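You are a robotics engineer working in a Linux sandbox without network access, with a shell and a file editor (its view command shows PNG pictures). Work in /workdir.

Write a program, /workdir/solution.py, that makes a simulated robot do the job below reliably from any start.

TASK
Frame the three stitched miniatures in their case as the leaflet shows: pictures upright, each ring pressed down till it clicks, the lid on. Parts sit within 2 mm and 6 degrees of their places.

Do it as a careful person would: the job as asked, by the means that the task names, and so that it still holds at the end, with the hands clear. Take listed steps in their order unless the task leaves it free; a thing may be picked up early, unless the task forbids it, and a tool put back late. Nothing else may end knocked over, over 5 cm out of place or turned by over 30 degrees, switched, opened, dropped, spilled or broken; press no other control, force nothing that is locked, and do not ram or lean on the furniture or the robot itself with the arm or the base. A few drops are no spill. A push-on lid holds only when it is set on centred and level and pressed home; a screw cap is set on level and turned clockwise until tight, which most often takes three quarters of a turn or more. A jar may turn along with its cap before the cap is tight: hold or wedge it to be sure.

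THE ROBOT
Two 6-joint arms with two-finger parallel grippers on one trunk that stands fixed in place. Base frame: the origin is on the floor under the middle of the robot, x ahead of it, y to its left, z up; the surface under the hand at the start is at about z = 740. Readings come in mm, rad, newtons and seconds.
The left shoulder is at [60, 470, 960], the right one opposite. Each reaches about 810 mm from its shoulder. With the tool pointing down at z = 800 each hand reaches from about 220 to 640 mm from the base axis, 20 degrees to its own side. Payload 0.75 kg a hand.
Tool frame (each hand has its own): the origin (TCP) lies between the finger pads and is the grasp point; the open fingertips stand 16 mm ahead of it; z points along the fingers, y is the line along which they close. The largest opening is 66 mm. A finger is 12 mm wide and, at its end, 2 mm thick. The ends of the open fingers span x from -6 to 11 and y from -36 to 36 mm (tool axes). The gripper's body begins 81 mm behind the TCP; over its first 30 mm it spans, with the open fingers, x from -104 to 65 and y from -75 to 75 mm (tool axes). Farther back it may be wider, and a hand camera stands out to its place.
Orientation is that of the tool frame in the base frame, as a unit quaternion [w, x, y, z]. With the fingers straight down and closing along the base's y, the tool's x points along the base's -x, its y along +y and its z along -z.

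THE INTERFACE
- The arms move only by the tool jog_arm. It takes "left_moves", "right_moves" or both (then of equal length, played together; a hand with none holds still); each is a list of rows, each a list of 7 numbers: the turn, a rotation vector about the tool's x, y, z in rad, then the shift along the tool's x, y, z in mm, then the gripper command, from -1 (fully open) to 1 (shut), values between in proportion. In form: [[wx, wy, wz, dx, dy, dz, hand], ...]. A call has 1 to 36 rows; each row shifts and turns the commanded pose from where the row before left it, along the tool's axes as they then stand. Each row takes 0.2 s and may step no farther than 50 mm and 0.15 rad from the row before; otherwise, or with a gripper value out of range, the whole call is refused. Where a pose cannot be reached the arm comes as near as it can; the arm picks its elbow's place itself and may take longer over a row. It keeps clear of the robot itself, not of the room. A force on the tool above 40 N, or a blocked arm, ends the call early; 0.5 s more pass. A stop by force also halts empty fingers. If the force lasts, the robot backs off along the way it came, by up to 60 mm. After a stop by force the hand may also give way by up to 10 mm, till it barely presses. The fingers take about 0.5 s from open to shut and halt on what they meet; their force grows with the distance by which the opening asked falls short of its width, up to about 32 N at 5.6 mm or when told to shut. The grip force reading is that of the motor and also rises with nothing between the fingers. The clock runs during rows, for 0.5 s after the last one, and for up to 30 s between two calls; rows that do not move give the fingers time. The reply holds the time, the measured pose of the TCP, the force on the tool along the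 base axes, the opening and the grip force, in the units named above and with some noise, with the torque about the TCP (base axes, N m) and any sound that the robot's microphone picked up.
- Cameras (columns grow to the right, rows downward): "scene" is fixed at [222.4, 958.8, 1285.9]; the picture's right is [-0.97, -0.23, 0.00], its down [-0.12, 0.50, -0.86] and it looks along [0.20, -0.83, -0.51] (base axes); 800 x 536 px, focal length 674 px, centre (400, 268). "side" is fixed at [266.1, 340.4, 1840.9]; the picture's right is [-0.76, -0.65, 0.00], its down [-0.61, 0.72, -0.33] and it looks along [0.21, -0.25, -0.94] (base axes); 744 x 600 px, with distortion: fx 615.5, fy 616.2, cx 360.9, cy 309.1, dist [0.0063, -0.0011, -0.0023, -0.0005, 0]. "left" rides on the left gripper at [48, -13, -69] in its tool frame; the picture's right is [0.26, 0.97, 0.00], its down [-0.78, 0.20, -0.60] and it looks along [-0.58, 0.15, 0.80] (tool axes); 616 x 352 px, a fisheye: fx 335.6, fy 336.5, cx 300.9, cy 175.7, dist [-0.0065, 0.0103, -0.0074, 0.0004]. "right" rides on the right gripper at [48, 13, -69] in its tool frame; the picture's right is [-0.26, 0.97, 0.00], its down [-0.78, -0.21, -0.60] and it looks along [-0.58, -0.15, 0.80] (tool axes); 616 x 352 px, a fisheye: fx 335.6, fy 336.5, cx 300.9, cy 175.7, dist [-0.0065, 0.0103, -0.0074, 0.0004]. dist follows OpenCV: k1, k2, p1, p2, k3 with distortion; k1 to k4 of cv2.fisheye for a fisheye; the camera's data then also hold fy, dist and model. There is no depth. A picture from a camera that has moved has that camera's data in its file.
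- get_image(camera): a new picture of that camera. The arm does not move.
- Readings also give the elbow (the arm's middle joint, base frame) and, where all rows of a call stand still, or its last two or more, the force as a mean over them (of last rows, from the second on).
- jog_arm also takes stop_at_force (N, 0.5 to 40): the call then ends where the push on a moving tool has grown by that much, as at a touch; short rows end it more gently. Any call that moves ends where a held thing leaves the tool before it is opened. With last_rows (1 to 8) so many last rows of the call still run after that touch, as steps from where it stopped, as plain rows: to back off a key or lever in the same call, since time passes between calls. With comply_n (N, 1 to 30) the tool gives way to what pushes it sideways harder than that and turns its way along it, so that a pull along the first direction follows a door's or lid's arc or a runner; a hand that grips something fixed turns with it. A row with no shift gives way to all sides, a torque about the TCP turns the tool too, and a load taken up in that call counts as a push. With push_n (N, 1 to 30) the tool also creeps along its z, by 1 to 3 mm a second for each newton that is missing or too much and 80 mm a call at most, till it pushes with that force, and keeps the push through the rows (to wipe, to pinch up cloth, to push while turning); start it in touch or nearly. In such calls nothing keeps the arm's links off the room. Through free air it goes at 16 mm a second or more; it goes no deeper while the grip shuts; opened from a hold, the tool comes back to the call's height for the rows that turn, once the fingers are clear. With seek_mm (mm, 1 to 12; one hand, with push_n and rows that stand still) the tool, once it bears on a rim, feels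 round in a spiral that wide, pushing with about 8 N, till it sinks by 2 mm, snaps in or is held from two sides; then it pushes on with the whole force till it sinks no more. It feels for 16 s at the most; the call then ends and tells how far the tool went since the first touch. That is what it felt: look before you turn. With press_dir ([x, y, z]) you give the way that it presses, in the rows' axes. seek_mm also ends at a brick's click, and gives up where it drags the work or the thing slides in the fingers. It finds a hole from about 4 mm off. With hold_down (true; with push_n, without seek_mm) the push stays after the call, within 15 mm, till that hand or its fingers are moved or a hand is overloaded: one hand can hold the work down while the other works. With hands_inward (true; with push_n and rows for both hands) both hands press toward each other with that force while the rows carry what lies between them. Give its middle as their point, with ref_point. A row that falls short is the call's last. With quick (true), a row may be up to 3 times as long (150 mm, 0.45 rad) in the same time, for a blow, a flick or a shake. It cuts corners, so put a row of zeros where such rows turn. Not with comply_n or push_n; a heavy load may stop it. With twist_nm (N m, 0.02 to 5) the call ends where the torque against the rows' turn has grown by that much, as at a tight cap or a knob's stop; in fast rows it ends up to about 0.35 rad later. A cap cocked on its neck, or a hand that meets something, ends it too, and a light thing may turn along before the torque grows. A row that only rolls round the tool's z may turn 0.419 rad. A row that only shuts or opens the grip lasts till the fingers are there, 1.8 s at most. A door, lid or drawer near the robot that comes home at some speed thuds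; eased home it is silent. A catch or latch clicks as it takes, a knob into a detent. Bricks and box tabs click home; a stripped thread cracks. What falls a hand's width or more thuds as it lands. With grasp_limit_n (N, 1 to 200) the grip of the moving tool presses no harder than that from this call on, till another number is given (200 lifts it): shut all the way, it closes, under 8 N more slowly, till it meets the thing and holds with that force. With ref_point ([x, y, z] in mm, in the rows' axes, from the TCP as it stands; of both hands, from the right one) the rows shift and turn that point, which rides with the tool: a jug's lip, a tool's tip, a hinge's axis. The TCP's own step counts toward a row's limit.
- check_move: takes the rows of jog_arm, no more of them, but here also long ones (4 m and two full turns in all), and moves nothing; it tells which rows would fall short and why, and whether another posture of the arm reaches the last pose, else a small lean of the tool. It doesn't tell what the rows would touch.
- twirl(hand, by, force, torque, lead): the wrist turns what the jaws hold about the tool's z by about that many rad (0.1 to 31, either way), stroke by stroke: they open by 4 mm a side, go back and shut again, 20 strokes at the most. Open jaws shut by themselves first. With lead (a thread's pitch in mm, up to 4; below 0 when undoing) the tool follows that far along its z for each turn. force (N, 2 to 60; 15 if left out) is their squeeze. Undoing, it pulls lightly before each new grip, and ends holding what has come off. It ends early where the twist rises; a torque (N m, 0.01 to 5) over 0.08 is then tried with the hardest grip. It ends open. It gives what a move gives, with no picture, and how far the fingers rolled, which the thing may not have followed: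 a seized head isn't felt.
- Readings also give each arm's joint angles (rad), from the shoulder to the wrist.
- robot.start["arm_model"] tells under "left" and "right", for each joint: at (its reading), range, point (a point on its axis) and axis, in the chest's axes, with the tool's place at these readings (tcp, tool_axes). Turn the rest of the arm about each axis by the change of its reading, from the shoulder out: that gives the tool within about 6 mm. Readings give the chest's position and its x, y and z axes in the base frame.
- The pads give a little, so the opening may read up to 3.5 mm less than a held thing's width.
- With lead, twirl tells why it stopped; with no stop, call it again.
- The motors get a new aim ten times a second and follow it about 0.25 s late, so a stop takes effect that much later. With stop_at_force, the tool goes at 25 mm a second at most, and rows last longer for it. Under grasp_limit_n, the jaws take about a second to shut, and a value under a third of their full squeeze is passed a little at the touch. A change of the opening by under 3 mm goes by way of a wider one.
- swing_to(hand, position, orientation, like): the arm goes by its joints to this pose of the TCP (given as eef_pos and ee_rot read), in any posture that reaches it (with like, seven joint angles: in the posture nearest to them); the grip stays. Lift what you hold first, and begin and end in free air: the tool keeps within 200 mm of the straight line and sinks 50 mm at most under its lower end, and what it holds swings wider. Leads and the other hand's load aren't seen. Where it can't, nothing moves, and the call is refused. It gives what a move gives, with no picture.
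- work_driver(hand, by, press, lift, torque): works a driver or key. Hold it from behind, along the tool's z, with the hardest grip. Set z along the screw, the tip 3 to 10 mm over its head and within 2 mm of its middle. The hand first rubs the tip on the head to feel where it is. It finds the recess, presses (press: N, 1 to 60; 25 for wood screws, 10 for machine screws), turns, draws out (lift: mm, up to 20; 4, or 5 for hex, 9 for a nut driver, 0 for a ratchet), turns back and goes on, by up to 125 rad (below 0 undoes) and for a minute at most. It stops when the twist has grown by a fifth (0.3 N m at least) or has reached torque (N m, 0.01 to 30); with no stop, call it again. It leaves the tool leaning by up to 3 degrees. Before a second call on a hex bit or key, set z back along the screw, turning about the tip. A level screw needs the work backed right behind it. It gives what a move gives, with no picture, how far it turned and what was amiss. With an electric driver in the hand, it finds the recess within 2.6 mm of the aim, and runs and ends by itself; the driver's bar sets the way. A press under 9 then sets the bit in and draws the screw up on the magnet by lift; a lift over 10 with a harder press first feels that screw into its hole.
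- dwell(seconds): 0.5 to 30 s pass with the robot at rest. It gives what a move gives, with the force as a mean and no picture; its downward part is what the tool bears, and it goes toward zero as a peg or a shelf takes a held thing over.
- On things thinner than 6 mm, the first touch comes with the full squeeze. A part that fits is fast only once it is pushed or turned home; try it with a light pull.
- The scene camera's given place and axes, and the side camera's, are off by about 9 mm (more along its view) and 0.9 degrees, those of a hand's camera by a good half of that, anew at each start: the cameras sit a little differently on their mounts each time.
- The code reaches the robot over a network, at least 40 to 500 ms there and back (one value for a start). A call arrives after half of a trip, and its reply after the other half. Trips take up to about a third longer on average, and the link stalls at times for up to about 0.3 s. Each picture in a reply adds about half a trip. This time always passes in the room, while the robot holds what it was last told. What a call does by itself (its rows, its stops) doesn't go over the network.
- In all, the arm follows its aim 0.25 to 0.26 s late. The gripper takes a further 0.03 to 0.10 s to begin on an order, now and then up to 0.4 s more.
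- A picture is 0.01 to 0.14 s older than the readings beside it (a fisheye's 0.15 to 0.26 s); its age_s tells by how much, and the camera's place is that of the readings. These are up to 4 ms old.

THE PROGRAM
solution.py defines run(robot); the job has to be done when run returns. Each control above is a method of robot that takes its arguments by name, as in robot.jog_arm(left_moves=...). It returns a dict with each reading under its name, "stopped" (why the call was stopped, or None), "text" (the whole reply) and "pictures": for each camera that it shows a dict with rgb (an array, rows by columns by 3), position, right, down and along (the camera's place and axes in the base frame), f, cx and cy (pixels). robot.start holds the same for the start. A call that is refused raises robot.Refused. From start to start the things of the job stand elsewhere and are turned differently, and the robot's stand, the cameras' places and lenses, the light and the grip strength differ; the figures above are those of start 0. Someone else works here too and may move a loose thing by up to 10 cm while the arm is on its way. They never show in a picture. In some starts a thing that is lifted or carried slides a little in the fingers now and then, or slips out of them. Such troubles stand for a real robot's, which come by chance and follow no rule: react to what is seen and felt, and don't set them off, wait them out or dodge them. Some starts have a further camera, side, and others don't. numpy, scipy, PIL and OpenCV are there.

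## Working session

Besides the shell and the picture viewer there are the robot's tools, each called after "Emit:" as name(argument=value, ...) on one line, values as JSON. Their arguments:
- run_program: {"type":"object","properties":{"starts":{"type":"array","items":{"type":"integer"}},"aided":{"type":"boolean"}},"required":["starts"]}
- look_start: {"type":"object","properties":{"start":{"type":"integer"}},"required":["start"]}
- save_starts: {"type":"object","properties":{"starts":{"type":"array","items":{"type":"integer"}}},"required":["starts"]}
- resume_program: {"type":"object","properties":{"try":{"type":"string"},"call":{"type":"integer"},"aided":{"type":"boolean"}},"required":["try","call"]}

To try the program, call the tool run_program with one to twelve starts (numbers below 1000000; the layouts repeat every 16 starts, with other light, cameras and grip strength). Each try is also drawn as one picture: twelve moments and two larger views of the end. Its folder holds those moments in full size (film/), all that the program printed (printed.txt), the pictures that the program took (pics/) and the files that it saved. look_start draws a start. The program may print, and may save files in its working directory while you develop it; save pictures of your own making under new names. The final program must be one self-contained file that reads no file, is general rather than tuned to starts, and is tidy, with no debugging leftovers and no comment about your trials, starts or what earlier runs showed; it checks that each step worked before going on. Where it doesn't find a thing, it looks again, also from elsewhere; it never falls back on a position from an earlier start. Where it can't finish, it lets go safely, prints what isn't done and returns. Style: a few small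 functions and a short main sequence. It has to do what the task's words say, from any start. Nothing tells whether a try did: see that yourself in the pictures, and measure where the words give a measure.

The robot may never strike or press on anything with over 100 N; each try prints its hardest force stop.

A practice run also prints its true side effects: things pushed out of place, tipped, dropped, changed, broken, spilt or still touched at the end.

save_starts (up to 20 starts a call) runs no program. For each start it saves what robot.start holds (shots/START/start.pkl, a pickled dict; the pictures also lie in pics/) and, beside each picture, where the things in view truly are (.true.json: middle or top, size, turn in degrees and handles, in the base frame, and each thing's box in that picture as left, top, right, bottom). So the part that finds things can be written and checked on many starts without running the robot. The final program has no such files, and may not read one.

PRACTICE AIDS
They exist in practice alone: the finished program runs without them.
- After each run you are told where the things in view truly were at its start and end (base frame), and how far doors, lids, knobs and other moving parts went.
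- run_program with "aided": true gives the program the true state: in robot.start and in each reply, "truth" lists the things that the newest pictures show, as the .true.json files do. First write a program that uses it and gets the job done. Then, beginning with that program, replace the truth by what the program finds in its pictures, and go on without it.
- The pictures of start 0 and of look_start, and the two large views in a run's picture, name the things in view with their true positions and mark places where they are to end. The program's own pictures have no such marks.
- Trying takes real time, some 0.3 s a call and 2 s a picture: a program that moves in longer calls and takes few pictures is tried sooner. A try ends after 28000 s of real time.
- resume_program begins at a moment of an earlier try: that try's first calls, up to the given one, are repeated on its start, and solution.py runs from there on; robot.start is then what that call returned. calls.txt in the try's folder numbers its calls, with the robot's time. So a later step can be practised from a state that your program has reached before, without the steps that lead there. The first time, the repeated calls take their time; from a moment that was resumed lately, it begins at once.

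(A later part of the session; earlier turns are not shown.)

```bash
cd /workdir; cat > t.py <<'E'
import json,glob,pickle,numpy as np
for s in range(20):
    th={}
    for f in glob.glob(f'shots/{s}/pics/*.true.json'):
        for t in json.load(open(f))['things']: th[t['name']]=t
    st=pickle.load(open(f'shots/{s}/start.pkl','rb'))
    print('==',s,list(st['pictures']),st['left_eef_pos'],st['right_eef_pos'],st['chest position'],st['pictures']['scene']['position'], st['pictures'].get('side',{}).get('position'), st['arm_model']['left']['point'][1])
    for n in sorted(th):
        t=th[n]; print('  ',n,t['centre'],t['size'],t['yaw'],t['tilt'],t['foot_top_z'],{k:v for k,v in t.items() if k not in('name','centre','size','yaw','tilt','foot_top_z','box')} or '')
E
python3 t.py; python3 -c "
import importlib
for m in ['numpy','scipy','PIL','cv2','matplotlib','torch','sklearn','numba','skimage','mujoco']:
    try: print(m, importlib.import_module(m).__version__)
    except Exception as e: print(m,'no')
"; which gcc g++ cc
```

```text
== 0 ['scene', 'right', 'left', 'side'] [394.5, 294.8, 1011.4] [344.8, -74.5, 1030.6] [0.1, -0.1, 959.9] [ 222.4  958.8 1285.9] [ 266.1  340.4 1840.9] [60.0, 470.0, 0.0]
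   case lid [574.0, -290.0, 773.0] [221.0, 89.0, 49.0] -174.0 0 [749.0, 798.0] 
   miniature case [500.0, 80.0, 758.0] [221.0, 89.0, 19.0] -90.0 0 [749.0, 768.0] 
   moon miniature [665.0, 320.0, 755.0] [43.0, 43.0, 13.0] -108.0 0 [749.0, 762.0] 
   oval frame back [384.0, 430.0, 753.0] [47.0, 57.0, 8.0] -49.0 0 [749.0, 757.0] 
   oval frame ring [391.0, -325.0, 750.0] [47.0, 57.0, 8.0] 30.0 12 [738.0, 761.0] 
   posy miniature [518.0, 520.0, 746.0] [37.0, 47.0, 13.0] -6.0 0 [740.0, 753.0] 
   round frame back [640.0, 207.0, 753.0] [53.0, 53.0, 8.0] 107.0 0 [749.0, 757.0] 
   round frame ring [666.0, -182.0, 753.0] [53.0, 53.0, 8.0] -4.0 0 [749.0, 757.0] 
   sampler miniature [465.0, 406.0, 755.0] [40.0, 40.0, 13.0] 14.0 0 [749.0, 762.0] 
   square frame back [586.0, 344.0, 753.0] [50.0, 50.0, 8.0] 0.0 0 [749.0, 757.0] 
   square frame ring [392.0, 59.0, 753.0] [50.0, 50.0, 8.0] 15.0 0 [749.0, 757.0] 
   teal project board [540.0, 80.0, 747.0] [780.0, 330.0, 14.0] -90.0 0 [740.0, 754.0] 
== 1 ['scene', 'right', 'left', 'side'] [299.9, 187.4, 1083.8] [334.3, -110.9, 1006.9] [-0.1, -0.1, 960.0] [ 276.3  827.  1145.4] [ 261.6   19.9 1861.2] [60.0, 470.0, 0.0]
   case lid [575.0, -345.0, 773.0] [221.0, 89.0, 49.0] 81.0 0 [749.0, 798.0] 
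   miniature case [500.0, -70.0, 758.0] [221.0, 89.0, 19.0] -90.0 0 [749.0, 768.0] 
   moon miniature [486.0, 174.0, 755.0] [43.0, 43.0, 13.0] -3.0 0 [749.0, 762.0] 
   oval frame back [414.0, 342.0, 749.0] [47.0, 57.0, 8.0] -97.0 11 [739.0, 758.0] 
   oval frame ring [452.0, -516.0, 744.0] [47.0, 57.0, 8.0] 150.0 0 [740.0, 748.0] 
   posy miniature [387.0, 112.0, 755.0] [37.0, 47.0, 13.0] 36.0 0 [749.0, 762.0] 
   round frame back [628.0, 239.0, 753.0] [53.0, 53.0, 8.0] -23.0 0 [749.0, 757.0] 
   round frame ring [431.0, -352.0, 753.0] [53.0, 53.0, 8.0] -161.0 0 [749.0, 757.0] 
   sampler miniature [559.0, 156.0, 755.0] [40.0, 40.0, 13.0] -161.0 0 [749.0, 762.0] 
   square frame back [636.0, 146.0, 753.0] [50.0, 50.0, 8.0] -89.0 0 [749.0, 757.0] 
   square frame ring [388.0, 18.0, 753.0] [50.0, 50.0, 8.0] -60.0 0 [749.0, 757.0] 
   teal project board [540.0, -70.0, 747.0] [780.0, 330.0, 14.0] -90.0 0 [740.0, 754.0] 
== 2 ['scene', 'right', 'left', 'side'] [273.2, 95.2, 1072.3] [303.9, -180.5, 1066.0] [-0.0, -0.1, 960.0] [ 289.2  766.2 1145.5] [ 245.2 -191.8 1823.8] [60.0, 470.0, 0.0]
   case lid [574.0, -409.0, 773.0] [221.0, 89.0, 49.0] 88.0 0 [749.0, 798.0] 
   miniature case [500.0, -120.0, 758.0] [221.0, 89.0, 19.0] -90.0 0 [749.0, 768.0] 
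   moon miniature [415.0, 155.0, 755.0] [43.0, 43.0, 13.0] 68.0 0 [749.0, 762.0] 
   oval frame back [591.0, 75.0, 753.0] [47.0, 57.0, 8.0] 127.0 0 [749.0, 757.0] 
   oval frame ring [430.0, -523.0, 750.0] [47.0, 57.0, 8.0] -53.0 14 [738.0, 762.0] 
   posy miniature [584.0, -167.0, 755.0] [37.0, 47.0, 13.0] 16.0 0 [749.0, 762.0] 
   round frame back [526.0, 293.0, 749.0] [53.0, 53.0, 8.0] 43.0 11 [738.0, 760.0] 
   round frame ring [475.0, -442.0, 753.0] [53.0, 53.0, 8.0] 9.0 0 [749.0, 757.0] 
   sampler miniature [405.0, -144.0, 755.0] [40.0, 40.0, 13.0] 109.0 0 [749.0, 762.0] 
   square frame back [382.0, -10.0, 753.0] [50.0, 50.0, 8.0] -3.0 0 [749.0, 757.0] 
   square frame ring [369.0, -278.0, 751.0] [50.0, 50.0, 8.0] 21.0 16 [739.0, 764.0] 
   teal project board [540.0, -120.0, 747.0] [780.0, 330.0, 14.0] -90.0 0 [740.0, 754.0] 
== 3 ['scene', 'right', 'left', 'side'] [309.5, 171.1, 1054.2] [346.6, -64.2, 1000.4] [-0.0, -0.1, 960.0] [ 126.3 1312.8 1385. ] [ 264.   177.3 1880.1] [60.0, 470.0, 0.0]
   case lid [582.0, -272.0, 773.0] [221.0, 89.0, 49.0] -178.0 0 [749.0, 798.0] 
   miniature case [500.0, 80.0, 758.0] [221.0, 89.0, 19.0] -90.0 0 [749.0, 768.0] 
   moon miniature [606.0, 514.0, 746.0] [43.0, 43.0, 13.0] -44.0 0 [740.0, 753.0] 
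   oval frame back [620.0, 123.0, 753.0] [47.0, 57.0, 8.0] 34.0 0 [749.0, 757.0] 
   oval frame ring [374.0, -72.0, 753.0] [47.0, 57.0, 8.0] 164.0 22 [738.0, 768.0] 
   posy miniature [595.0, 375.0, 755.0] [37.0, 47.0, 13.0] -138.0 0 [749.0, 762.0] 
   round frame back [361.0, 296.0, 750.0] [53.0, 53.0, 8.0] -152.0 13 [738.0, 762.0] 
   round frame ring [605.0, 28.0, 753.0] [53.0, 53.0, 8.0] -118.0 0 [749.0, 757.0] 
   sampler miniature [378.0, 369.0, 755.0] [40.0, 40.0, 13.0] -8.0 0 [749.0, 762.0] 
   square frame back [629.0, 263.0, 753.0] [50.0, 50.0, 8.0] 58.0 0 [749.0, 757.0] 
   square frame ring [400.0, 92.0, 753.0] [50.0, 50.0, 8.0] -119.0 0 [749.0, 757.0] 
   teal project board [540.0, 80.0, 747.0] [780.0, 330.0, 14.0] -90.0 0 [740.0, 754.0] 
== 4 ['scene', 'right', 'left', 'side'] [362.4, 207.4, 1047.0] [334.1, -111.4, 1006.4] [0.2, -0.3, 960.0] [ 324.4  863.4 1078.6] [ 140.2 -128.4 2111.1] [60.0, 470.0, 0.0]
   case lid [597.0, -199.0, 773.0] [221.0, 89.0, 49.0] 151.0 0 [749.0, 798.0] 
   miniature case [500.0, 30.0, 758.0] [221.0, 89.0, 19.0] -90.0 0 [749.0, 768.0] 
   moon miniature [526.0, 333.0, 755.0] [43.0, 43.0, 13.0] -110.0 0 [749.0, 762.0] 
   oval frame back [381.0, 276.0, 753.0] [47.0, 57.0, 8.0] 123.0 0 [749.0, 757.0] 
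   oval frame ring [397.0, -235.0, 753.0] [47.0, 57.0, 8.0] -109.0 0 [749.0, 757.0] 
   posy miniature [617.0, 325.0, 755.0] [37.0, 47.0, 13.0] 88.0 0 [749.0, 762.0] 
   round frame back [594.0, 139.0, 753.0] [53.0, 53.0, 8.0] 29.0 0 [749.0, 757.0] 
   round frame ring [384.0, -315.0, 753.0] [53.0, 53.0, 8.0] 2.0 0 [749.0, 757.0] 
   sampler miniature [613.0, 222.0, 755.0] [40.0, 40.0, 13.0] 27.0 0 [749.0, 762.0] 
   square frame back [408.0, 107.0, 753.0] [50.0, 50.0, 8.0] 26.0 0 [749.0, 757.0] 
   square frame ring [373.0, -112.0, 753.0] [50.0, 50.0, 8.0] -153.0 18 [739.0, 766.0] 
   teal project board [540.0, 30.0, 747.0] [780.0, 330.0, 14.0] -90.0 0 [740.0, 754.0] 
== 5 ['scene', 'right', 'left', 'side'] [454.6, 366.0, 995.7] [284.1, -49.4, 1051.2] [0.1, 0.0, 960.1] [  55.8  829.4 1128.3] [ 289.2 -216.  1797.5] [60.0, 470.0, 0.0]
   case lid [570.0, -225.0, 773.0] [221.0, 89.0, 49.0] -90.0 0 [749.0, 798.0] 
   miniature case [500.0, 30.0, 758.0] [221.0, 89.0, 19.0] -90.0 0 [749.0, 768.0] 
   moon miniature [538.0, 429.0, 753.0] [43.0, 43.0, 13.0] 116.0 19 [738.0, 768.0] 
   oval frame back [373.0, 312.0, 752.0] [47.0, 57.0, 8.0] 174.0 21 [739.0, 766.0] 
   oval frame ring [666.0, -126.0, 753.0] [47.0, 57.0, 8.0] -105.0 0 [749.0, 757.0] 
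   posy miniature [591.0, 10.0, 755.0] [37.0, 47.0, 13.0] -144.0 0 [749.0, 762.0] 
   round frame back [473.0, 299.0, 753.0] [53.0, 53.0, 8.0] 143.0 0 [749.0, 757.0] 
   round frame ring [464.0, -379.0, 749.0] [53.0, 53.0, 8.0] 30.0 11 [738.0, 760.0] 
   sampler miniature [649.0, 280.0, 755.0] [40.0, 40.0, 13.0] -104.0 0 [749.0, 762.0] 
   square frame back [631.0, 354.0, 753.0] [50.0, 50.0, 8.0] -14.0 0 [749.0, 757.0] 
   square frame ring [371.0, -50.0, 752.0] [50.0, 50.0, 8.0] 149.0 17 [739.0, 766.0] 
   teal project board [540.0, 30.0, 747.0] [780.0, 330.0, 14.0] -90.0 0 [740.0, 754.0] 
== 6 ['scene', 'right', 'left', 'side'] [329.9, 126.1, 1051.3] [331.9, -118.0, 1018.6] [0.1, 0.0, 959.9] [ 221.2  819.2 1222.2] [ 106.1 -199.7 1784.8] [60.0, 470.0, 0.0]
   case lid [629.0, -327.0, 773.0] [221.0, 89.0, 49.0] 179.0 0 [749.0, 798.0] 
   miniature case [500.0, -20.0, 758.0] [221.0, 89.0, 19.0] -90.0 0 [749.0, 768.0] 
   moon miniature [650.0, 266.0, 755.0] [43.0, 43.0, 13.0] 7.0 0 [749.0, 762.0] 
   oval frame back [645.0, 112.0, 753.0] [47.0, 57.0, 8.0] 52.0 0 [749.0, 757.0] 
   oval frame ring [394.0, -413.0, 751.0] [47.0, 57.0, 8.0] 124.0 17 [737.0, 766.0] 
   posy miniature [607.0, 188.0, 755.0] [37.0, 47.0, 13.0] -94.0 0 [749.0, 762.0] 
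   round frame back [367.0, 338.0, 751.0] [53.0, 53.0, 8.0] 27.0 15 [738.0, 764.0] 
   round frame ring [431.0, -251.0, 753.0] [53.0, 53.0, 8.0] 2.0 0 [749.0, 757.0] 
   sampler miniature [372.0, 9.0, 755.0] [40.0, 40.0, 13.0] -115.0 24 [738.0, 772.0] 
   square frame back [374.0, 149.0, 753.0] [50.0, 50.0, 8.0] 177.0 21 [740.0, 766.0] 
   square frame ring [393.0, -175.0, 753.0] [50.0, 50.0, 8.0] 35.0 0 [749.0, 757.0] 
   teal project board [540.0, -20.0, 747.0] [780.0, 330.0, 14.0] -90.0 0 [740.0, 754.0] 
== 7 ['scene', 'right', 'left', 'side'] [331.6, 253.9, 1068.6] [274.0, -90.3, 1085.5] [-0.0, 0.2, 960.0] [ -33.9  811.6 1183.5] [ 266.9 -217.6 1826.2] [60.0, 470.0, 0.0]
   case lid [626.0, -117.0, 773.0] [221.0, 89.0, 49.0] -77.0 0 [749.0, 798.0] 
   miniature case [500.0, -20.0, 758.0] [221.0, 89.0, 19.0] -90.0 0 [749.0, 768.0] 
   moon miniature [570.0, 453.0, 746.0] [43.0, 43.0, 13.0] 41.0 0 [740.0, 753.0] 
   oval frame back [389.0, 382.0, 750.0] [47.0, 57.0, 8.0] -58.0 14 [738.0, 763.0] 
   oval frame ring [388.0, -52.0, 753.0] [47.0, 57.0, 8.0] -136.0 0 [749.0, 757.0] 
   posy miniature [391.0, 158.0, 755.0] [37.0, 47.0, 13.0] 97.0 0 [749.0, 762.0] 
   round frame back [635.0, 348.0, 753.0] [53.0, 53.0, 8.0] 70.0 0 [749.0, 757.0] 
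   round frame ring [500.0, -289.0, 753.0] [53.0, 53.0, 8.0] 20.0 0 [749.0, 757.0] 
   sampler miniature [621.0, 120.0, 755.0] [40.0, 40.0, 13.0] -30.0 0 [749.0, 762.0] 
   square frame back [363.0, 297.0, 750.0] [50.0, 50.0, 8.0] 178.0 14 [740.0, 760.0] 
   square frame ring [492.0, -404.0, 753.0] [50.0, 50.0, 8.0] -15.0 0 [749.0, 757.0] 
   teal project board [540.0, -20.0, 747.0] [780.0, 330.0, 14.0] -90.0 0 [740.0, 754.0] 
== 8 ['scene', 'right', 'left', 'side'] [426.8, 290.0, 1021.2] [339.0, -97.1, 1034.4] [-0.1, 0.1, 960.1] [ 283.6  959.9 1204.5] [ 215.1  -27.  1862.5] [60.0, 470.0, 0.0]
   case lid [636.0, -245.0, 773.0] [221.0, 89.0, 49.0] 36.0 0 [749.0, 798.0] 
   miniature case [500.0, 80.0, 758.0] [221.0, 89.0, 19.0] -90.0 0 [749.0, 768.0] 
   moon miniature [402.0, 419.0, 755.0] [43.0, 43.0, 13.0] 61.0 0 [749.0, 762.0] 
   oval frame back [370.0, 174.0, 751.0] [47.0, 57.0, 8.0] 178.0 19 [740.0, 763.0] 
   oval frame ring [426.0, -255.0, 753.0] [47.0, 57.0, 8.0] -114.0 0 [749.0, 757.0] 
   posy miniature [620.0, 408.0, 755.0] [37.0, 47.0, 13.0] -54.0 0 [749.0, 762.0] 
   round frame back [663.0, 130.0, 753.0] [53.0, 53.0, 8.0] -136.0 0 [749.0, 757.0] 
   round frame ring [602.0, -93.0, 753.0] [53.0, 53.0, 8.0] -62.0 0 [749.0, 757.0] 
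   sampler miniature [418.0, 242.0, 755.0] [40.0, 40.0, 13.0] 107.0 0 [749.0, 762.0] 
   square frame back [549.0, 310.0, 753.0] [50.0, 50.0, 8.0] 140.0 0 [749.0, 757.0] 
   square frame ring [367.0, 43.0, 751.0] [50.0, 50.0, 8.0] -116.0 14 [739.0, 763.0] 
   teal project board [540.0, 80.0, 747.0] [780.0, 330.0, 14.0] -90.0 0 [740.0, 754.0] 
== 9 ['scene', 'right', 'left', 'side'] [347.1, 231.2, 1024.8] [281.0, -64.7, 1041.2] [0.1, 0.1, 959.9] [ 114.4 1300.4 1162.8] [ -97.9  115.8 2134.7] [60.0, 470.0, 0.0]
   case lid [596.0, -308.0, 773.0] [221.0, 89.0, 49.0] 89.0 0 [749.0, 798.0] 
   miniature case [500.0, 30.0, 758.0] [221.0, 89.0, 19.0] -90.0 0 [749.0, 768.0] 
   moon miniature [568.0, 474.0, 746.0] [43.0, 43.0, 13.0] 126.0 0 [740.0, 753.0] 
   oval frame back [590.0, 342.0, 753.0] [47.0, 57.0, 8.0] 101.0 0 [749.0, 757.0] 
   oval frame ring [389.0, -56.0, 753.0] [47.0, 57.0, 8.0] 7.0 0 [749.0, 757.0] 
   posy miniature [398.0, 197.0, 755.0] [37.0, 47.0, 13.0] -116.0 0 [749.0, 762.0] 
   round frame back [400.0, 22.0, 753.0] [53.0, 53.0, 8.0] -102.0 0 [749.0, 757.0] 
   round frame ring [465.0, -325.0, 753.0] [53.0, 53.0, 8.0] 117.0 0 [749.0, 757.0] 
   sampler miniature [586.0, -32.0, 755.0] [40.0, 40.0, 13.0] 142.0 0 [749.0, 762.0] 
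   square frame back [361.0, 366.0, 750.0] [50.0, 50.0, 8.0] 170.0 13 [739.0, 760.0] 
   square frame ring [597.0, 78.0, 753.0] [50.0, 50.0, 8.0] 173.0 0 [749.0, 757.0] 
   teal project board [540.0, 30.0, 747.0] [780.0, 330.0, 14.0] -90.0 0 [740.0, 754.0] 
== 10 ['scene', 'right', 'left', 'side'] [357.1, 215.9, 1031.1] [328.6, -126.1, 992.6] [-0.2, 0.0, 960.1] [ 135.2 1189.5 1440.8] [ -41.7  -34.2 2177.3] [60.0, 470.0, 0.0]
   case lid [570.0, -275.0, 773.0] [221.0, 89.0, 49.0] -90.0 0 [749.0, 798.0] 
   miniature case [500.0, -20.0, 758.0] [221.0, 89.0, 19.0] -90.0 0 [749.0, 768.0] 
   moon miniature [403.0, 217.0, 755.0] [43.0, 43.0, 13.0] 102.0 0 [749.0, 762.0] 
   oval frame back [574.0, 246.0, 753.0] [47.0, 57.0, 8.0] -78.0 0 [749.0, 757.0] 
   oval frame ring [414.0, -419.0, 751.0] [47.0, 57.0, 8.0] -174.0 14 [739.0, 762.0] 
   posy miniature [372.0, 103.0, 755.0] [37.0, 47.0, 13.0] 109.0 23 [738.0, 772.0] 
   round frame back [310.0, 405.0, 744.0] [53.0, 53.0, 8.0] 136.0 0 [740.0, 748.0] 
   round frame ring [406.0, -212.0, 753.0] [53.0, 53.0, 8.0] 5.0 0 [749.0, 757.0] 
   sampler miniature [639.0, 182.0, 755.0] [40.0, 40.0, 13.0] -81.0 0 [749.0, 762.0] 
   square frame back [512.0, 140.0, 753.0] [50.0, 50.0, 8.0] -111.0 0 [749.0, 757.0] 
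   square frame ring [385.0, -119.0, 753.0] [50.0, 50.0, 8.0] -95.0 0 [749.0, 757.0] 
   teal project board [540.0, -20.0, 747.0] [780.0, 330.0, 14.0] -90.0 0 [740.0, 754.0] 
== 11 ['scene', 'right', 'left', 'side'] [310.9, 168.1, 1076.0] [332.3, -118.8, 1054.4] [-0.0, 0.0, 960.1] [  65.7  686.7 1214.4] [ 273.2   73.7 1861.8] [60.0, 470.0, 0.0]
   case lid [561.0, -388.0, 773.0] [221.0, 89.0, 49.0] -20.0 0 [749.0, 798.0] 
   miniature case [550.0, -170.0, 758.0] [221.0, 89.0, 19.0] -90.0 0 [749.0, 768.0] 
   moon miniature [671.0, 173.0, 755.0] [43.0, 43.0, 13.0] -18.0 0 [749.0, 762.0] 
   oval frame back [672.0, 297.0, 744.0] [47.0, 57.0, 8.0] -168.0 0 [740.0, 748.0] 
   oval frame ring [598.0, -518.0, 753.0] [47.0, 57.0, 8.0] 94.0 0 [749.0, 757.0] 
   posy miniature [701.0, -134.0, 755.0] [37.0, 47.0, 13.0] 157.0 0 [749.0, 762.0] 
   round frame back [431.0, 102.0, 753.0] [53.0, 53.0, 8.0] 61.0 0 [749.0, 757.0] 
   round frame ring [401.0, -618.0, 744.0] [53.0, 53.0, 8.0] -151.0 0 [740.0, 748.0] 
   sampler miniature [463.0, -127.0, 755.0] [40.0, 40.0, 13.0] -128.0 0 [749.0, 762.0] 
   square frame back [545.0, 231.0, 751.0] [50.0, 50.0, 8.0] 141.0 13 [739.0, 763.0] 
   square frame ring [411.0, -48.0, 750.0] [50.0, 50.0, 8.0] 170.0 13 [739.0, 760.0] 
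   teal project board [590.0, -170.0, 747.0] [780.0, 330.0, 14.0] -90.0 0 [740.0, 754.0] 
== 12 ['scene', 'right', 'left', 'side'] [367.1, 197.8, 1026.2] [335.5, -106.9, 1031.3] [-0.0, 0.1, 960.0] [  37.6  811.7 1149.4] [ 648.    72.9 2183.4] [60.0, 470.0, 0.0]
   case lid [597.0, -263.0, 773.0] [221.0, 89.0, 49.0] -115.0 0 [749.0, 798.0] 
   miniature case [500.0, -20.0, 758.0] [221.0, 89.0, 19.0] -90.0 0 [749.0, 768.0] 
   moon miniature [656.0, 417.0, 746.0] [43.0, 43.0, 13.0] 89.0 0 [740.0, 753.0] 
   oval frame back [459.0, 374.0, 752.0] [47.0, 57.0, 8.0] -142.0 17 [737.0, 767.0] 
   oval frame ring [425.0, -349.0, 753.0] [47.0, 57.0, 8.0] -177.0 0 [749.0, 757.0] 
   posy miniature [462.0, 196.0, 755.0] [37.0, 47.0, 13.0] -78.0 0 [749.0, 762.0] 
   round frame back [620.0, 88.0, 753.0] [53.0, 53.0, 8.0] -119.0 0 [749.0, 757.0] 
   round frame ring [632.0, -57.0, 753.0] [53.0, 53.0, 8.0] 103.0 0 [749.0, 757.0] 
   sampler miniature [371.0, 329.0, 754.0] [40.0, 40.0, 13.0] -4.0 26 [739.0, 769.0] 
   square frame back [536.0, 142.0, 753.0] [50.0, 50.0, 8.0] -150.0 0 [749.0, 757.0] 
   square frame ring [382.0, -83.0, 753.0] [50.0, 50.0, 8.0] -47.0 0 [749.0, 757.0] 
   teal project board [540.0, -20.0, 747.0] [780.0, 330.0, 14.0] -90.0 0 [740.0, 754.0] 
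== 13 ['scene', 'right', 'left', 'side'] [359.4, 213.5, 1059.2] [322.6, -143.0, 1020.1] [-0.1, 0.1, 960.1] [ 250.2  810.5 1298.3] [ 246.1 -252.5 1806.1] [60.0, 470.0, 0.0]
   case lid [591.0, -320.0, 773.0] [221.0, 89.0, 49.0] -96.0 0 [749.0, 798.0] 
   miniature case [500.0, -20.0, 758.0] [221.0, 89.0, 19.0] -90.0 0 [749.0, 768.0] 
   moon miniature [384.0, 366.0, 755.0] [43.0, 43.0, 13.0] -121.0 0 [749.0, 762.0] 
   oval frame back [371.0, 263.0, 752.0] [47.0, 57.0, 8.0] 99.0 16 [739.0, 765.0] 
   oval frame ring [486.0, -387.0, 753.0] [47.0, 57.0, 8.0] 88.0 0 [749.0, 757.0] 
   posy miniature [627.0, 50.0, 755.0] [37.0, 47.0, 13.0] 6.0 0 [749.0, 762.0] 
   round frame back [642.0, 244.0, 753.0] [53.0, 53.0, 8.0] -177.0 0 [749.0, 757.0] 
   round frame ring [623.0, -109.0, 753.0] [53.0, 53.0, 8.0] -136.0 0 [749.0, 757.0] 
   sampler miniature [567.0, 341.0, 755.0] [40.0, 40.0, 13.0] 133.0 0 [749.0, 762.0] 
   square frame back [563.0, 262.0, 753.0] [50.0, 50.0, 8.0] 159.0 0 [749.0, 757.0] 
   square frame ring [362.0, -324.0, 750.0] [50.0, 50.0, 8.0] -158.0 13 [739.0, 761.0] 
   teal project board [540.0, -20.0, 747.0] [780.0, 330.0, 14.0] -90.0 0 [740.0, 754.0] 
== 14 ['scene', 'right', 'left', 'side'] [336.1, 106.5, 1030.9] [312.3, -164.9, 1041.2] [0.0, -0.1, 960.1] [ 237.6  817.1 1063. ] [ 276.7  139.4 1836.8] [60.0, 470.0, 0.0]
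   case lid [388.0, -104.0, 773.0] [221.0, 89.0, 49.0] 91.0 0 [749.0, 798.0] 
   miniature case [500.0, -120.0, 758.0] [221.0, 89.0, 19.0] -90.0 0 [749.0, 768.0] 
   moon miniature [649.0, 47.0, 755.0] [43.0, 43.0, 13.0] -13.0 0 [749.0, 762.0] 
   oval frame back [663.0, -187.0, 753.0] [47.0, 57.0, 8.0] -91.0 0 [749.0, 757.0] 
   oval frame ring [393.0, -289.0, 753.0] [47.0, 57.0, 8.0] -173.0 0 [749.0, 757.0] 
   posy miniature [601.0, -233.0, 755.0] [37.0, 47.0, 13.0] -178.0 0 [749.0, 762.0] 
   round frame back [368.0, 248.0, 751.0] [53.0, 53.0, 8.0] -61.0 16 [738.0, 765.0] 
   round frame ring [419.0, -524.0, 750.0] [53.0, 53.0, 8.0] 32.0 13 [738.0, 762.0] 
   sampler miniature [398.0, 165.0, 755.0] [40.0, 40.0, 13.0] -60.0 0 [749.0, 762.0] 
   square frame back [633.0, 313.0, 744.0] [50.0, 50.0, 8.0] -83.0 0 [740.0, 748.0] 
   square frame ring [666.0, -320.0, 753.0] [50.0, 50.0, 8.0] 105.0 0 [749.0, 757.0] 
   teal project board [540.0, -120.0, 747.0] [780.0, 330.0, 14.0] -90.0 0 [740.0, 754.0] 
== 15 ['scene', 'right', 'left', 'side'] [388.1, 151.3, 961.7] [323.6, -141.1, 997.7] [0.0, -0.0, 960.0] [-4.0000e-01  1.0674e+03  1.4193e+03] [  59.6   12.6 2166.3] [60.0, 470.0, 0.0]
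   case lid [583.0, -396.0, 773.0] [221.0, 89.0, 49.0] -85.0 0 [749.0, 798.0] 
   miniature case [500.0, -70.0, 758.0] [221.0, 89.0, 19.0] -90.0 0 [749.0, 768.0] 
   moon miniature [582.0, 63.0, 755.0] [43.0, 43.0, 13.0] 1.0 0 [749.0, 762.0] 
   oval frame back [649.0, 151.0, 753.0] [47.0, 57.0, 8.0] -64.0 0 [749.0, 757.0] 
   oval frame ring [432.0, -251.0, 753.0] [47.0, 57.0, 8.0] -116.0 0 [749.0, 757.0] 
   posy miniature [411.0, 382.0, 746.0] [37.0, 47.0, 13.0] 32.0 0 [740.0, 753.0] 
   round frame back [426.0, 92.0, 753.0] [53.0, 53.0, 8.0] -80.0 0 [749.0, 757.0] 
   round frame ring [669.0, -115.0, 753.0] [53.0, 53.0, 8.0] -148.0 0 [749.0, 757.0] 
   sampler miniature [503.0, 101.0, 755.0] [40.0, 40.0, 13.0] 179.0 0 [749.0, 762.0] 
   square frame back [594.0, 302.0, 753.0] [50.0, 50.0, 8.0] 168.0 0 [749.0, 757.0] 
   square frame ring [360.0, -134.0, 750.0] [50.0, 50.0, 8.0] 127.0 12 [739.0, 761.0] 
   teal project board [540.0, -70.0, 747.0] [780.0, 330.0, 14.0] -90.0 0 [740.0, 754.0] 
== 16 ['scene', 'right', 'left', 'side'] [384.3, 336.6, 1054.9] [281.3, -64.0, 1041.0] [0.1, 0.0, 960.0] [ -16.7  868.1 1274. ] [ 273.3  -14.6 1869.4] [60.0, 470.0, 0.0]
   case lid [574.0, -290.0, 773.0] [221.0, 89.0, 49.0] -174.0 0 [749.0, 798.0] 
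   miniature case [500.0, 80.0, 758.0] [221.0, 89.0, 19.0] -90.0 0 [749.0, 768.0] 
   moon miniature [665.0, 320.0, 755.0] [43.0, 43.0, 13.0] -108.0 0 [749.0, 762.0] 
   oval frame back [384.0, 430.0, 753.0] [47.0, 57.0, 8.0] -49.0 0 [749.0, 757.0] 
   oval frame ring [391.0, -325.0, 750.0] [47.0, 57.0, 8.0] 30.0 12 [738.0, 761.0] 
   posy miniature [518.0, 520.0, 746.0] [37.0, 47.0, 13.0] -6.0 0 [740.0, 753.0] 
   round frame back [640.0, 207.0, 753.0] [53.0, 53.0, 8.0] 107.0 0 [749.0, 757.0] 
   round frame ring [666.0, -182.0, 753.0] [53.0, 53.0, 8.0] -4.0 0 [749.0, 757.0] 
   sampler miniature [465.0, 406.0, 755.0] [40.0, 40.0, 13.0] 14.0 0 [749.0, 762.0] 
   square frame back [586.0, 344.0, 753.0] [50.0, 50.0, 8.0] 0.0 0 [749.0, 757.0] 
   square frame ring [392.0, 59.0, 753.0] [50.0, 50.0, 8.0] 15.0 0 [749.0, 757.0] 
   teal project board [540.0, 80.0, 747.0] [780.0, 330.0, 14.0] -90.0 0 [740.0, 754.0] 
== 17 ['scene', 'right', 'left', 'side'] [459.3, 292.9, 982.9] [277.4, -77.6, 1063.7] [0.0, 0.0, 960.0] [-203.9 1897.2 1635.7] [ 236.4  -39.6 1861. ] [60.0, 470.0, 0.0]
   case lid [575.0, -345.0, 773.0] [221.0, 89.0, 49.0] 81.0 0 [749.0, 798.0] 
   miniature case [500.0, -70.0, 758.0] [221.0, 89.0, 19.0] -90.0 0 [749.0, 768.0] 
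   moon miniature [486.0, 174.0, 755.0] [43.0, 43.0, 13.0] -3.0 0 [749.0, 762.0] 
   oval frame back [414.0, 342.0, 749.0] [47.0, 57.0, 8.0] -97.0 11 [739.0, 758.0] 
   oval frame ring [452.0, -516.0, 744.0] [47.0, 57.0, 8.0] 150.0 0 [740.0, 748.0] 
   posy miniature [387.0, 112.0, 755.0] [37.0, 47.0, 13.0] 36.0 0 [749.0, 762.0] 
   round frame back [628.0, 239.0, 753.0] [53.0, 53.0, 8.0] -23.0 0 [749.0, 757.0] 
   round frame ring [431.0, -352.0, 753.0] [53.0, 53.0, 8.0] -161.0 0 [749.0, 757.0] 
   sampler miniature [559.0, 156.0, 755.0] [40.0, 40.0, 13.0] -161.0 0 [749.0, 762.0] 
   square frame back [636.0, 146.0, 753.0] [50.0, 50.0, 8.0] -89.0 0 [749.0, 757.0] 
   square frame ring [388.0, 18.0, 753.0] [50.0, 50.0, 8.0] -60.0 0 [749.0, 757.0] 
   teal project board [540.0, -70.0, 747.0] [780.0, 330.0, 14.0] -90.0 0 [740.0, 754.0] 
== 18 ['scene', 'right', 'left', 'side'] [275.7, 87.1, 1053.1] [351.6, -225.0, 983.5] [0.0, 0.2, 960.1] [  -9.7  965.4 1428.3] [ 210.6  -69.9 1818.4] [60.0, 470.0, 0.0]
   case lid [574.0, -409.0, 773.0] [221.0, 89.0, 49.0] 88.0 0 [749.0, 798.0] 
   miniature case [500.0, -120.0, 758.0] [221.0, 89.0, 19.0] -90.0 0 [749.0, 768.0] 
   moon miniature [415.0, 155.0, 755.0] [43.0, 43.0, 13.0] 68.0 0 [749.0, 762.0] 
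   oval frame back [591.0, 75.0, 753.0] [47.0, 57.0, 8.0] 127.0 0 [749.0, 757.0] 
   oval frame ring [430.0, -523.0, 750.0] [47.0, 57.0, 8.0] -53.0 14 [738.0, 762.0] 
   posy miniature [584.0, -167.0, 755.0] [37.0, 47.0, 13.0] 16.0 0 [749.0, 762.0] 
   round frame back [526.0, 293.0, 749.0] [53.0, 53.0, 8.0] 43.0 11 [738.0, 760.0] 
   round frame ring [475.0, -442.0, 753.0] [53.0, 53.0, 8.0] 9.0 0 [749.0, 757.0] 
   sampler miniature [405.0, -144.0, 755.0] [40.0, 40.0, 13.0] 109.0 0 [749.0, 762.0] 
   square frame back [382.0, -10.0, 753.0] [50.0, 50.0, 8.0] -3.0 0 [749.0, 757.0] 
   square frame ring [369.0, -278.0, 751.0] [50.0, 50.0, 8.0] 21.0 16 [739.0, 764.0] 
   teal project board [540.0, -120.0, 747.0] [780.0, 330.0, 14.0] -90.0 0 [740.0, 754.0] 
== 19 ['scene', 'right', 'left', 'side'] [352.9, 223.3, 1048.9] [281.3, -64.7, 1049.8] [0.0, -0.0, 959.9] [ 151.3 1026.9 1096.5] [ 223.4 -150.7 1837.7] [60.0, 470.0, 0.0]
   case lid [582.0, -272.0, 773.0] [221.0, 89.0, 49.0] -178.0 0 [749.0, 798.0] 
   miniature case [500.0, 80.0, 758.0] [221.0, 89.0, 19.0] -90.0 0 [749.0, 768.0] 
   moon miniature [606.0, 514.0, 746.0] [43.0, 43.0, 13.0] -44.0 0 [740.0, 753.0] 
   oval frame back [620.0, 123.0, 753.0] [47.0, 57.0, 8.0] 34.0 0 [749.0, 757.0] 
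   oval frame ring [374.0, -72.0, 753.0] [47.0, 57.0, 8.0] 164.0 22 [738.0, 768.0] 
   posy miniature [595.0, 375.0, 755.0] [37.0, 47.0, 13.0] -138.0 0 [749.0, 762.0] 
   round frame back [361.0, 296.0, 750.0] [53.0, 53.0, 8.0] -152.0 13 [738.0, 762.0] 
   round frame ring [605.0, 28.0, 753.0] [53.0, 53.0, 8.0] -118.0 0 [749.0, 757.0] 
   sampler miniature [378.0, 369.0, 755.0] [40.0, 40.0, 13.0] -8.0 0 [749.0, 762.0] 
   square frame back [629.0, 263.0, 753.0] [50.0, 50.0, 8.0] 58.0 0 [749.0, 757.0] 
   square frame ring [400.0, 92.0, 753.0] [50.0, 50.0, 8.0] -119.0 0 [749.0, 757.0] 
   teal project board [540.0, 80.0, 747.0] [780.0, 330.0, 14.0] -90.0 0 [740.0, 754.0] 
numpy 2.3.5
scipy 1.16.1
PIL 12.3.0
cv2 4.12.0
matplotlib no
torch no
sklearn no
numba no
skimage no
mujoco 3.10.0which: no gcc in (/usr/local/sbin:/usr/local/bin:/usr/sbin:/usr/bin:/sbin:/bin)
which: no g++ in (/usr/local/sbin:/usr/local/bin:/usr/sbin:/usr/bin:/sbin:/bin)
which: no cc in (/usr/local/sbin:/usr/local/bin:/usr/sbin:/usr/bin:/sbin:/bin)
```

```bash
cd /workdir; mkdir -p v; cat > mont.py <<'E'
import cv2,sys,numpy as np
def mont(ims,cols,scale=1.0,labels=None):
    ims=[cv2.imread(i) if isinstance(i,str) else i for i in ims]
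    ims=[cv2.resize(i,None,fx=scale,fy=scale,interpolation=cv2.INTER_AREA if scale<1 else cv2.INTER_CUBIC) for i in ims]
    h=max(i.shape[0] for i in ims); w=max(i.shape[1] for i in ims)
    rows=(len(ims)+cols-1)//cols
    o=np.zeros((rows*h,cols*w,3),np.uint8)
    for k,i in enumerate(ims):
        if i.ndim==2: i=cv2.cvtColor(i,cv2.COLOR_GRAY2BGR)
        o[k//cols*h:k//cols*h+i.shape[0],k%cols*w:k%cols*w+i.shape[1]]=i
        if labels: cv2.putText(o,str(labels[k]),(k%cols*w+3,k//cols*h+14),0,0.45,(0,255,255),1)
    return o
if __name__=='__main__':
    import os
    fs=sys.argv[4:]
    cv2.imwrite(sys.argv[1],mont(fs,int(sys.argv[2]),float(sys.argv[3]),[f[-28:] for f in fs]))
E
python3 mont.py v/a.jpg 3 0.75 shots/{1,2,3,4,9,11,14,17,19}/pics/000_scene.png
python3 - <<'E'
import cv2
i=cv2.imread('/workdir/shots/0/pics/000_scene.png')
cv2.imwrite('/workdir/v/b.jpg',cv2.resize(i[40:330,0:300],None,fx=4,fy=4,interpolation=cv2.INTER_CUBIC))
E
```

```text
(no output)
```

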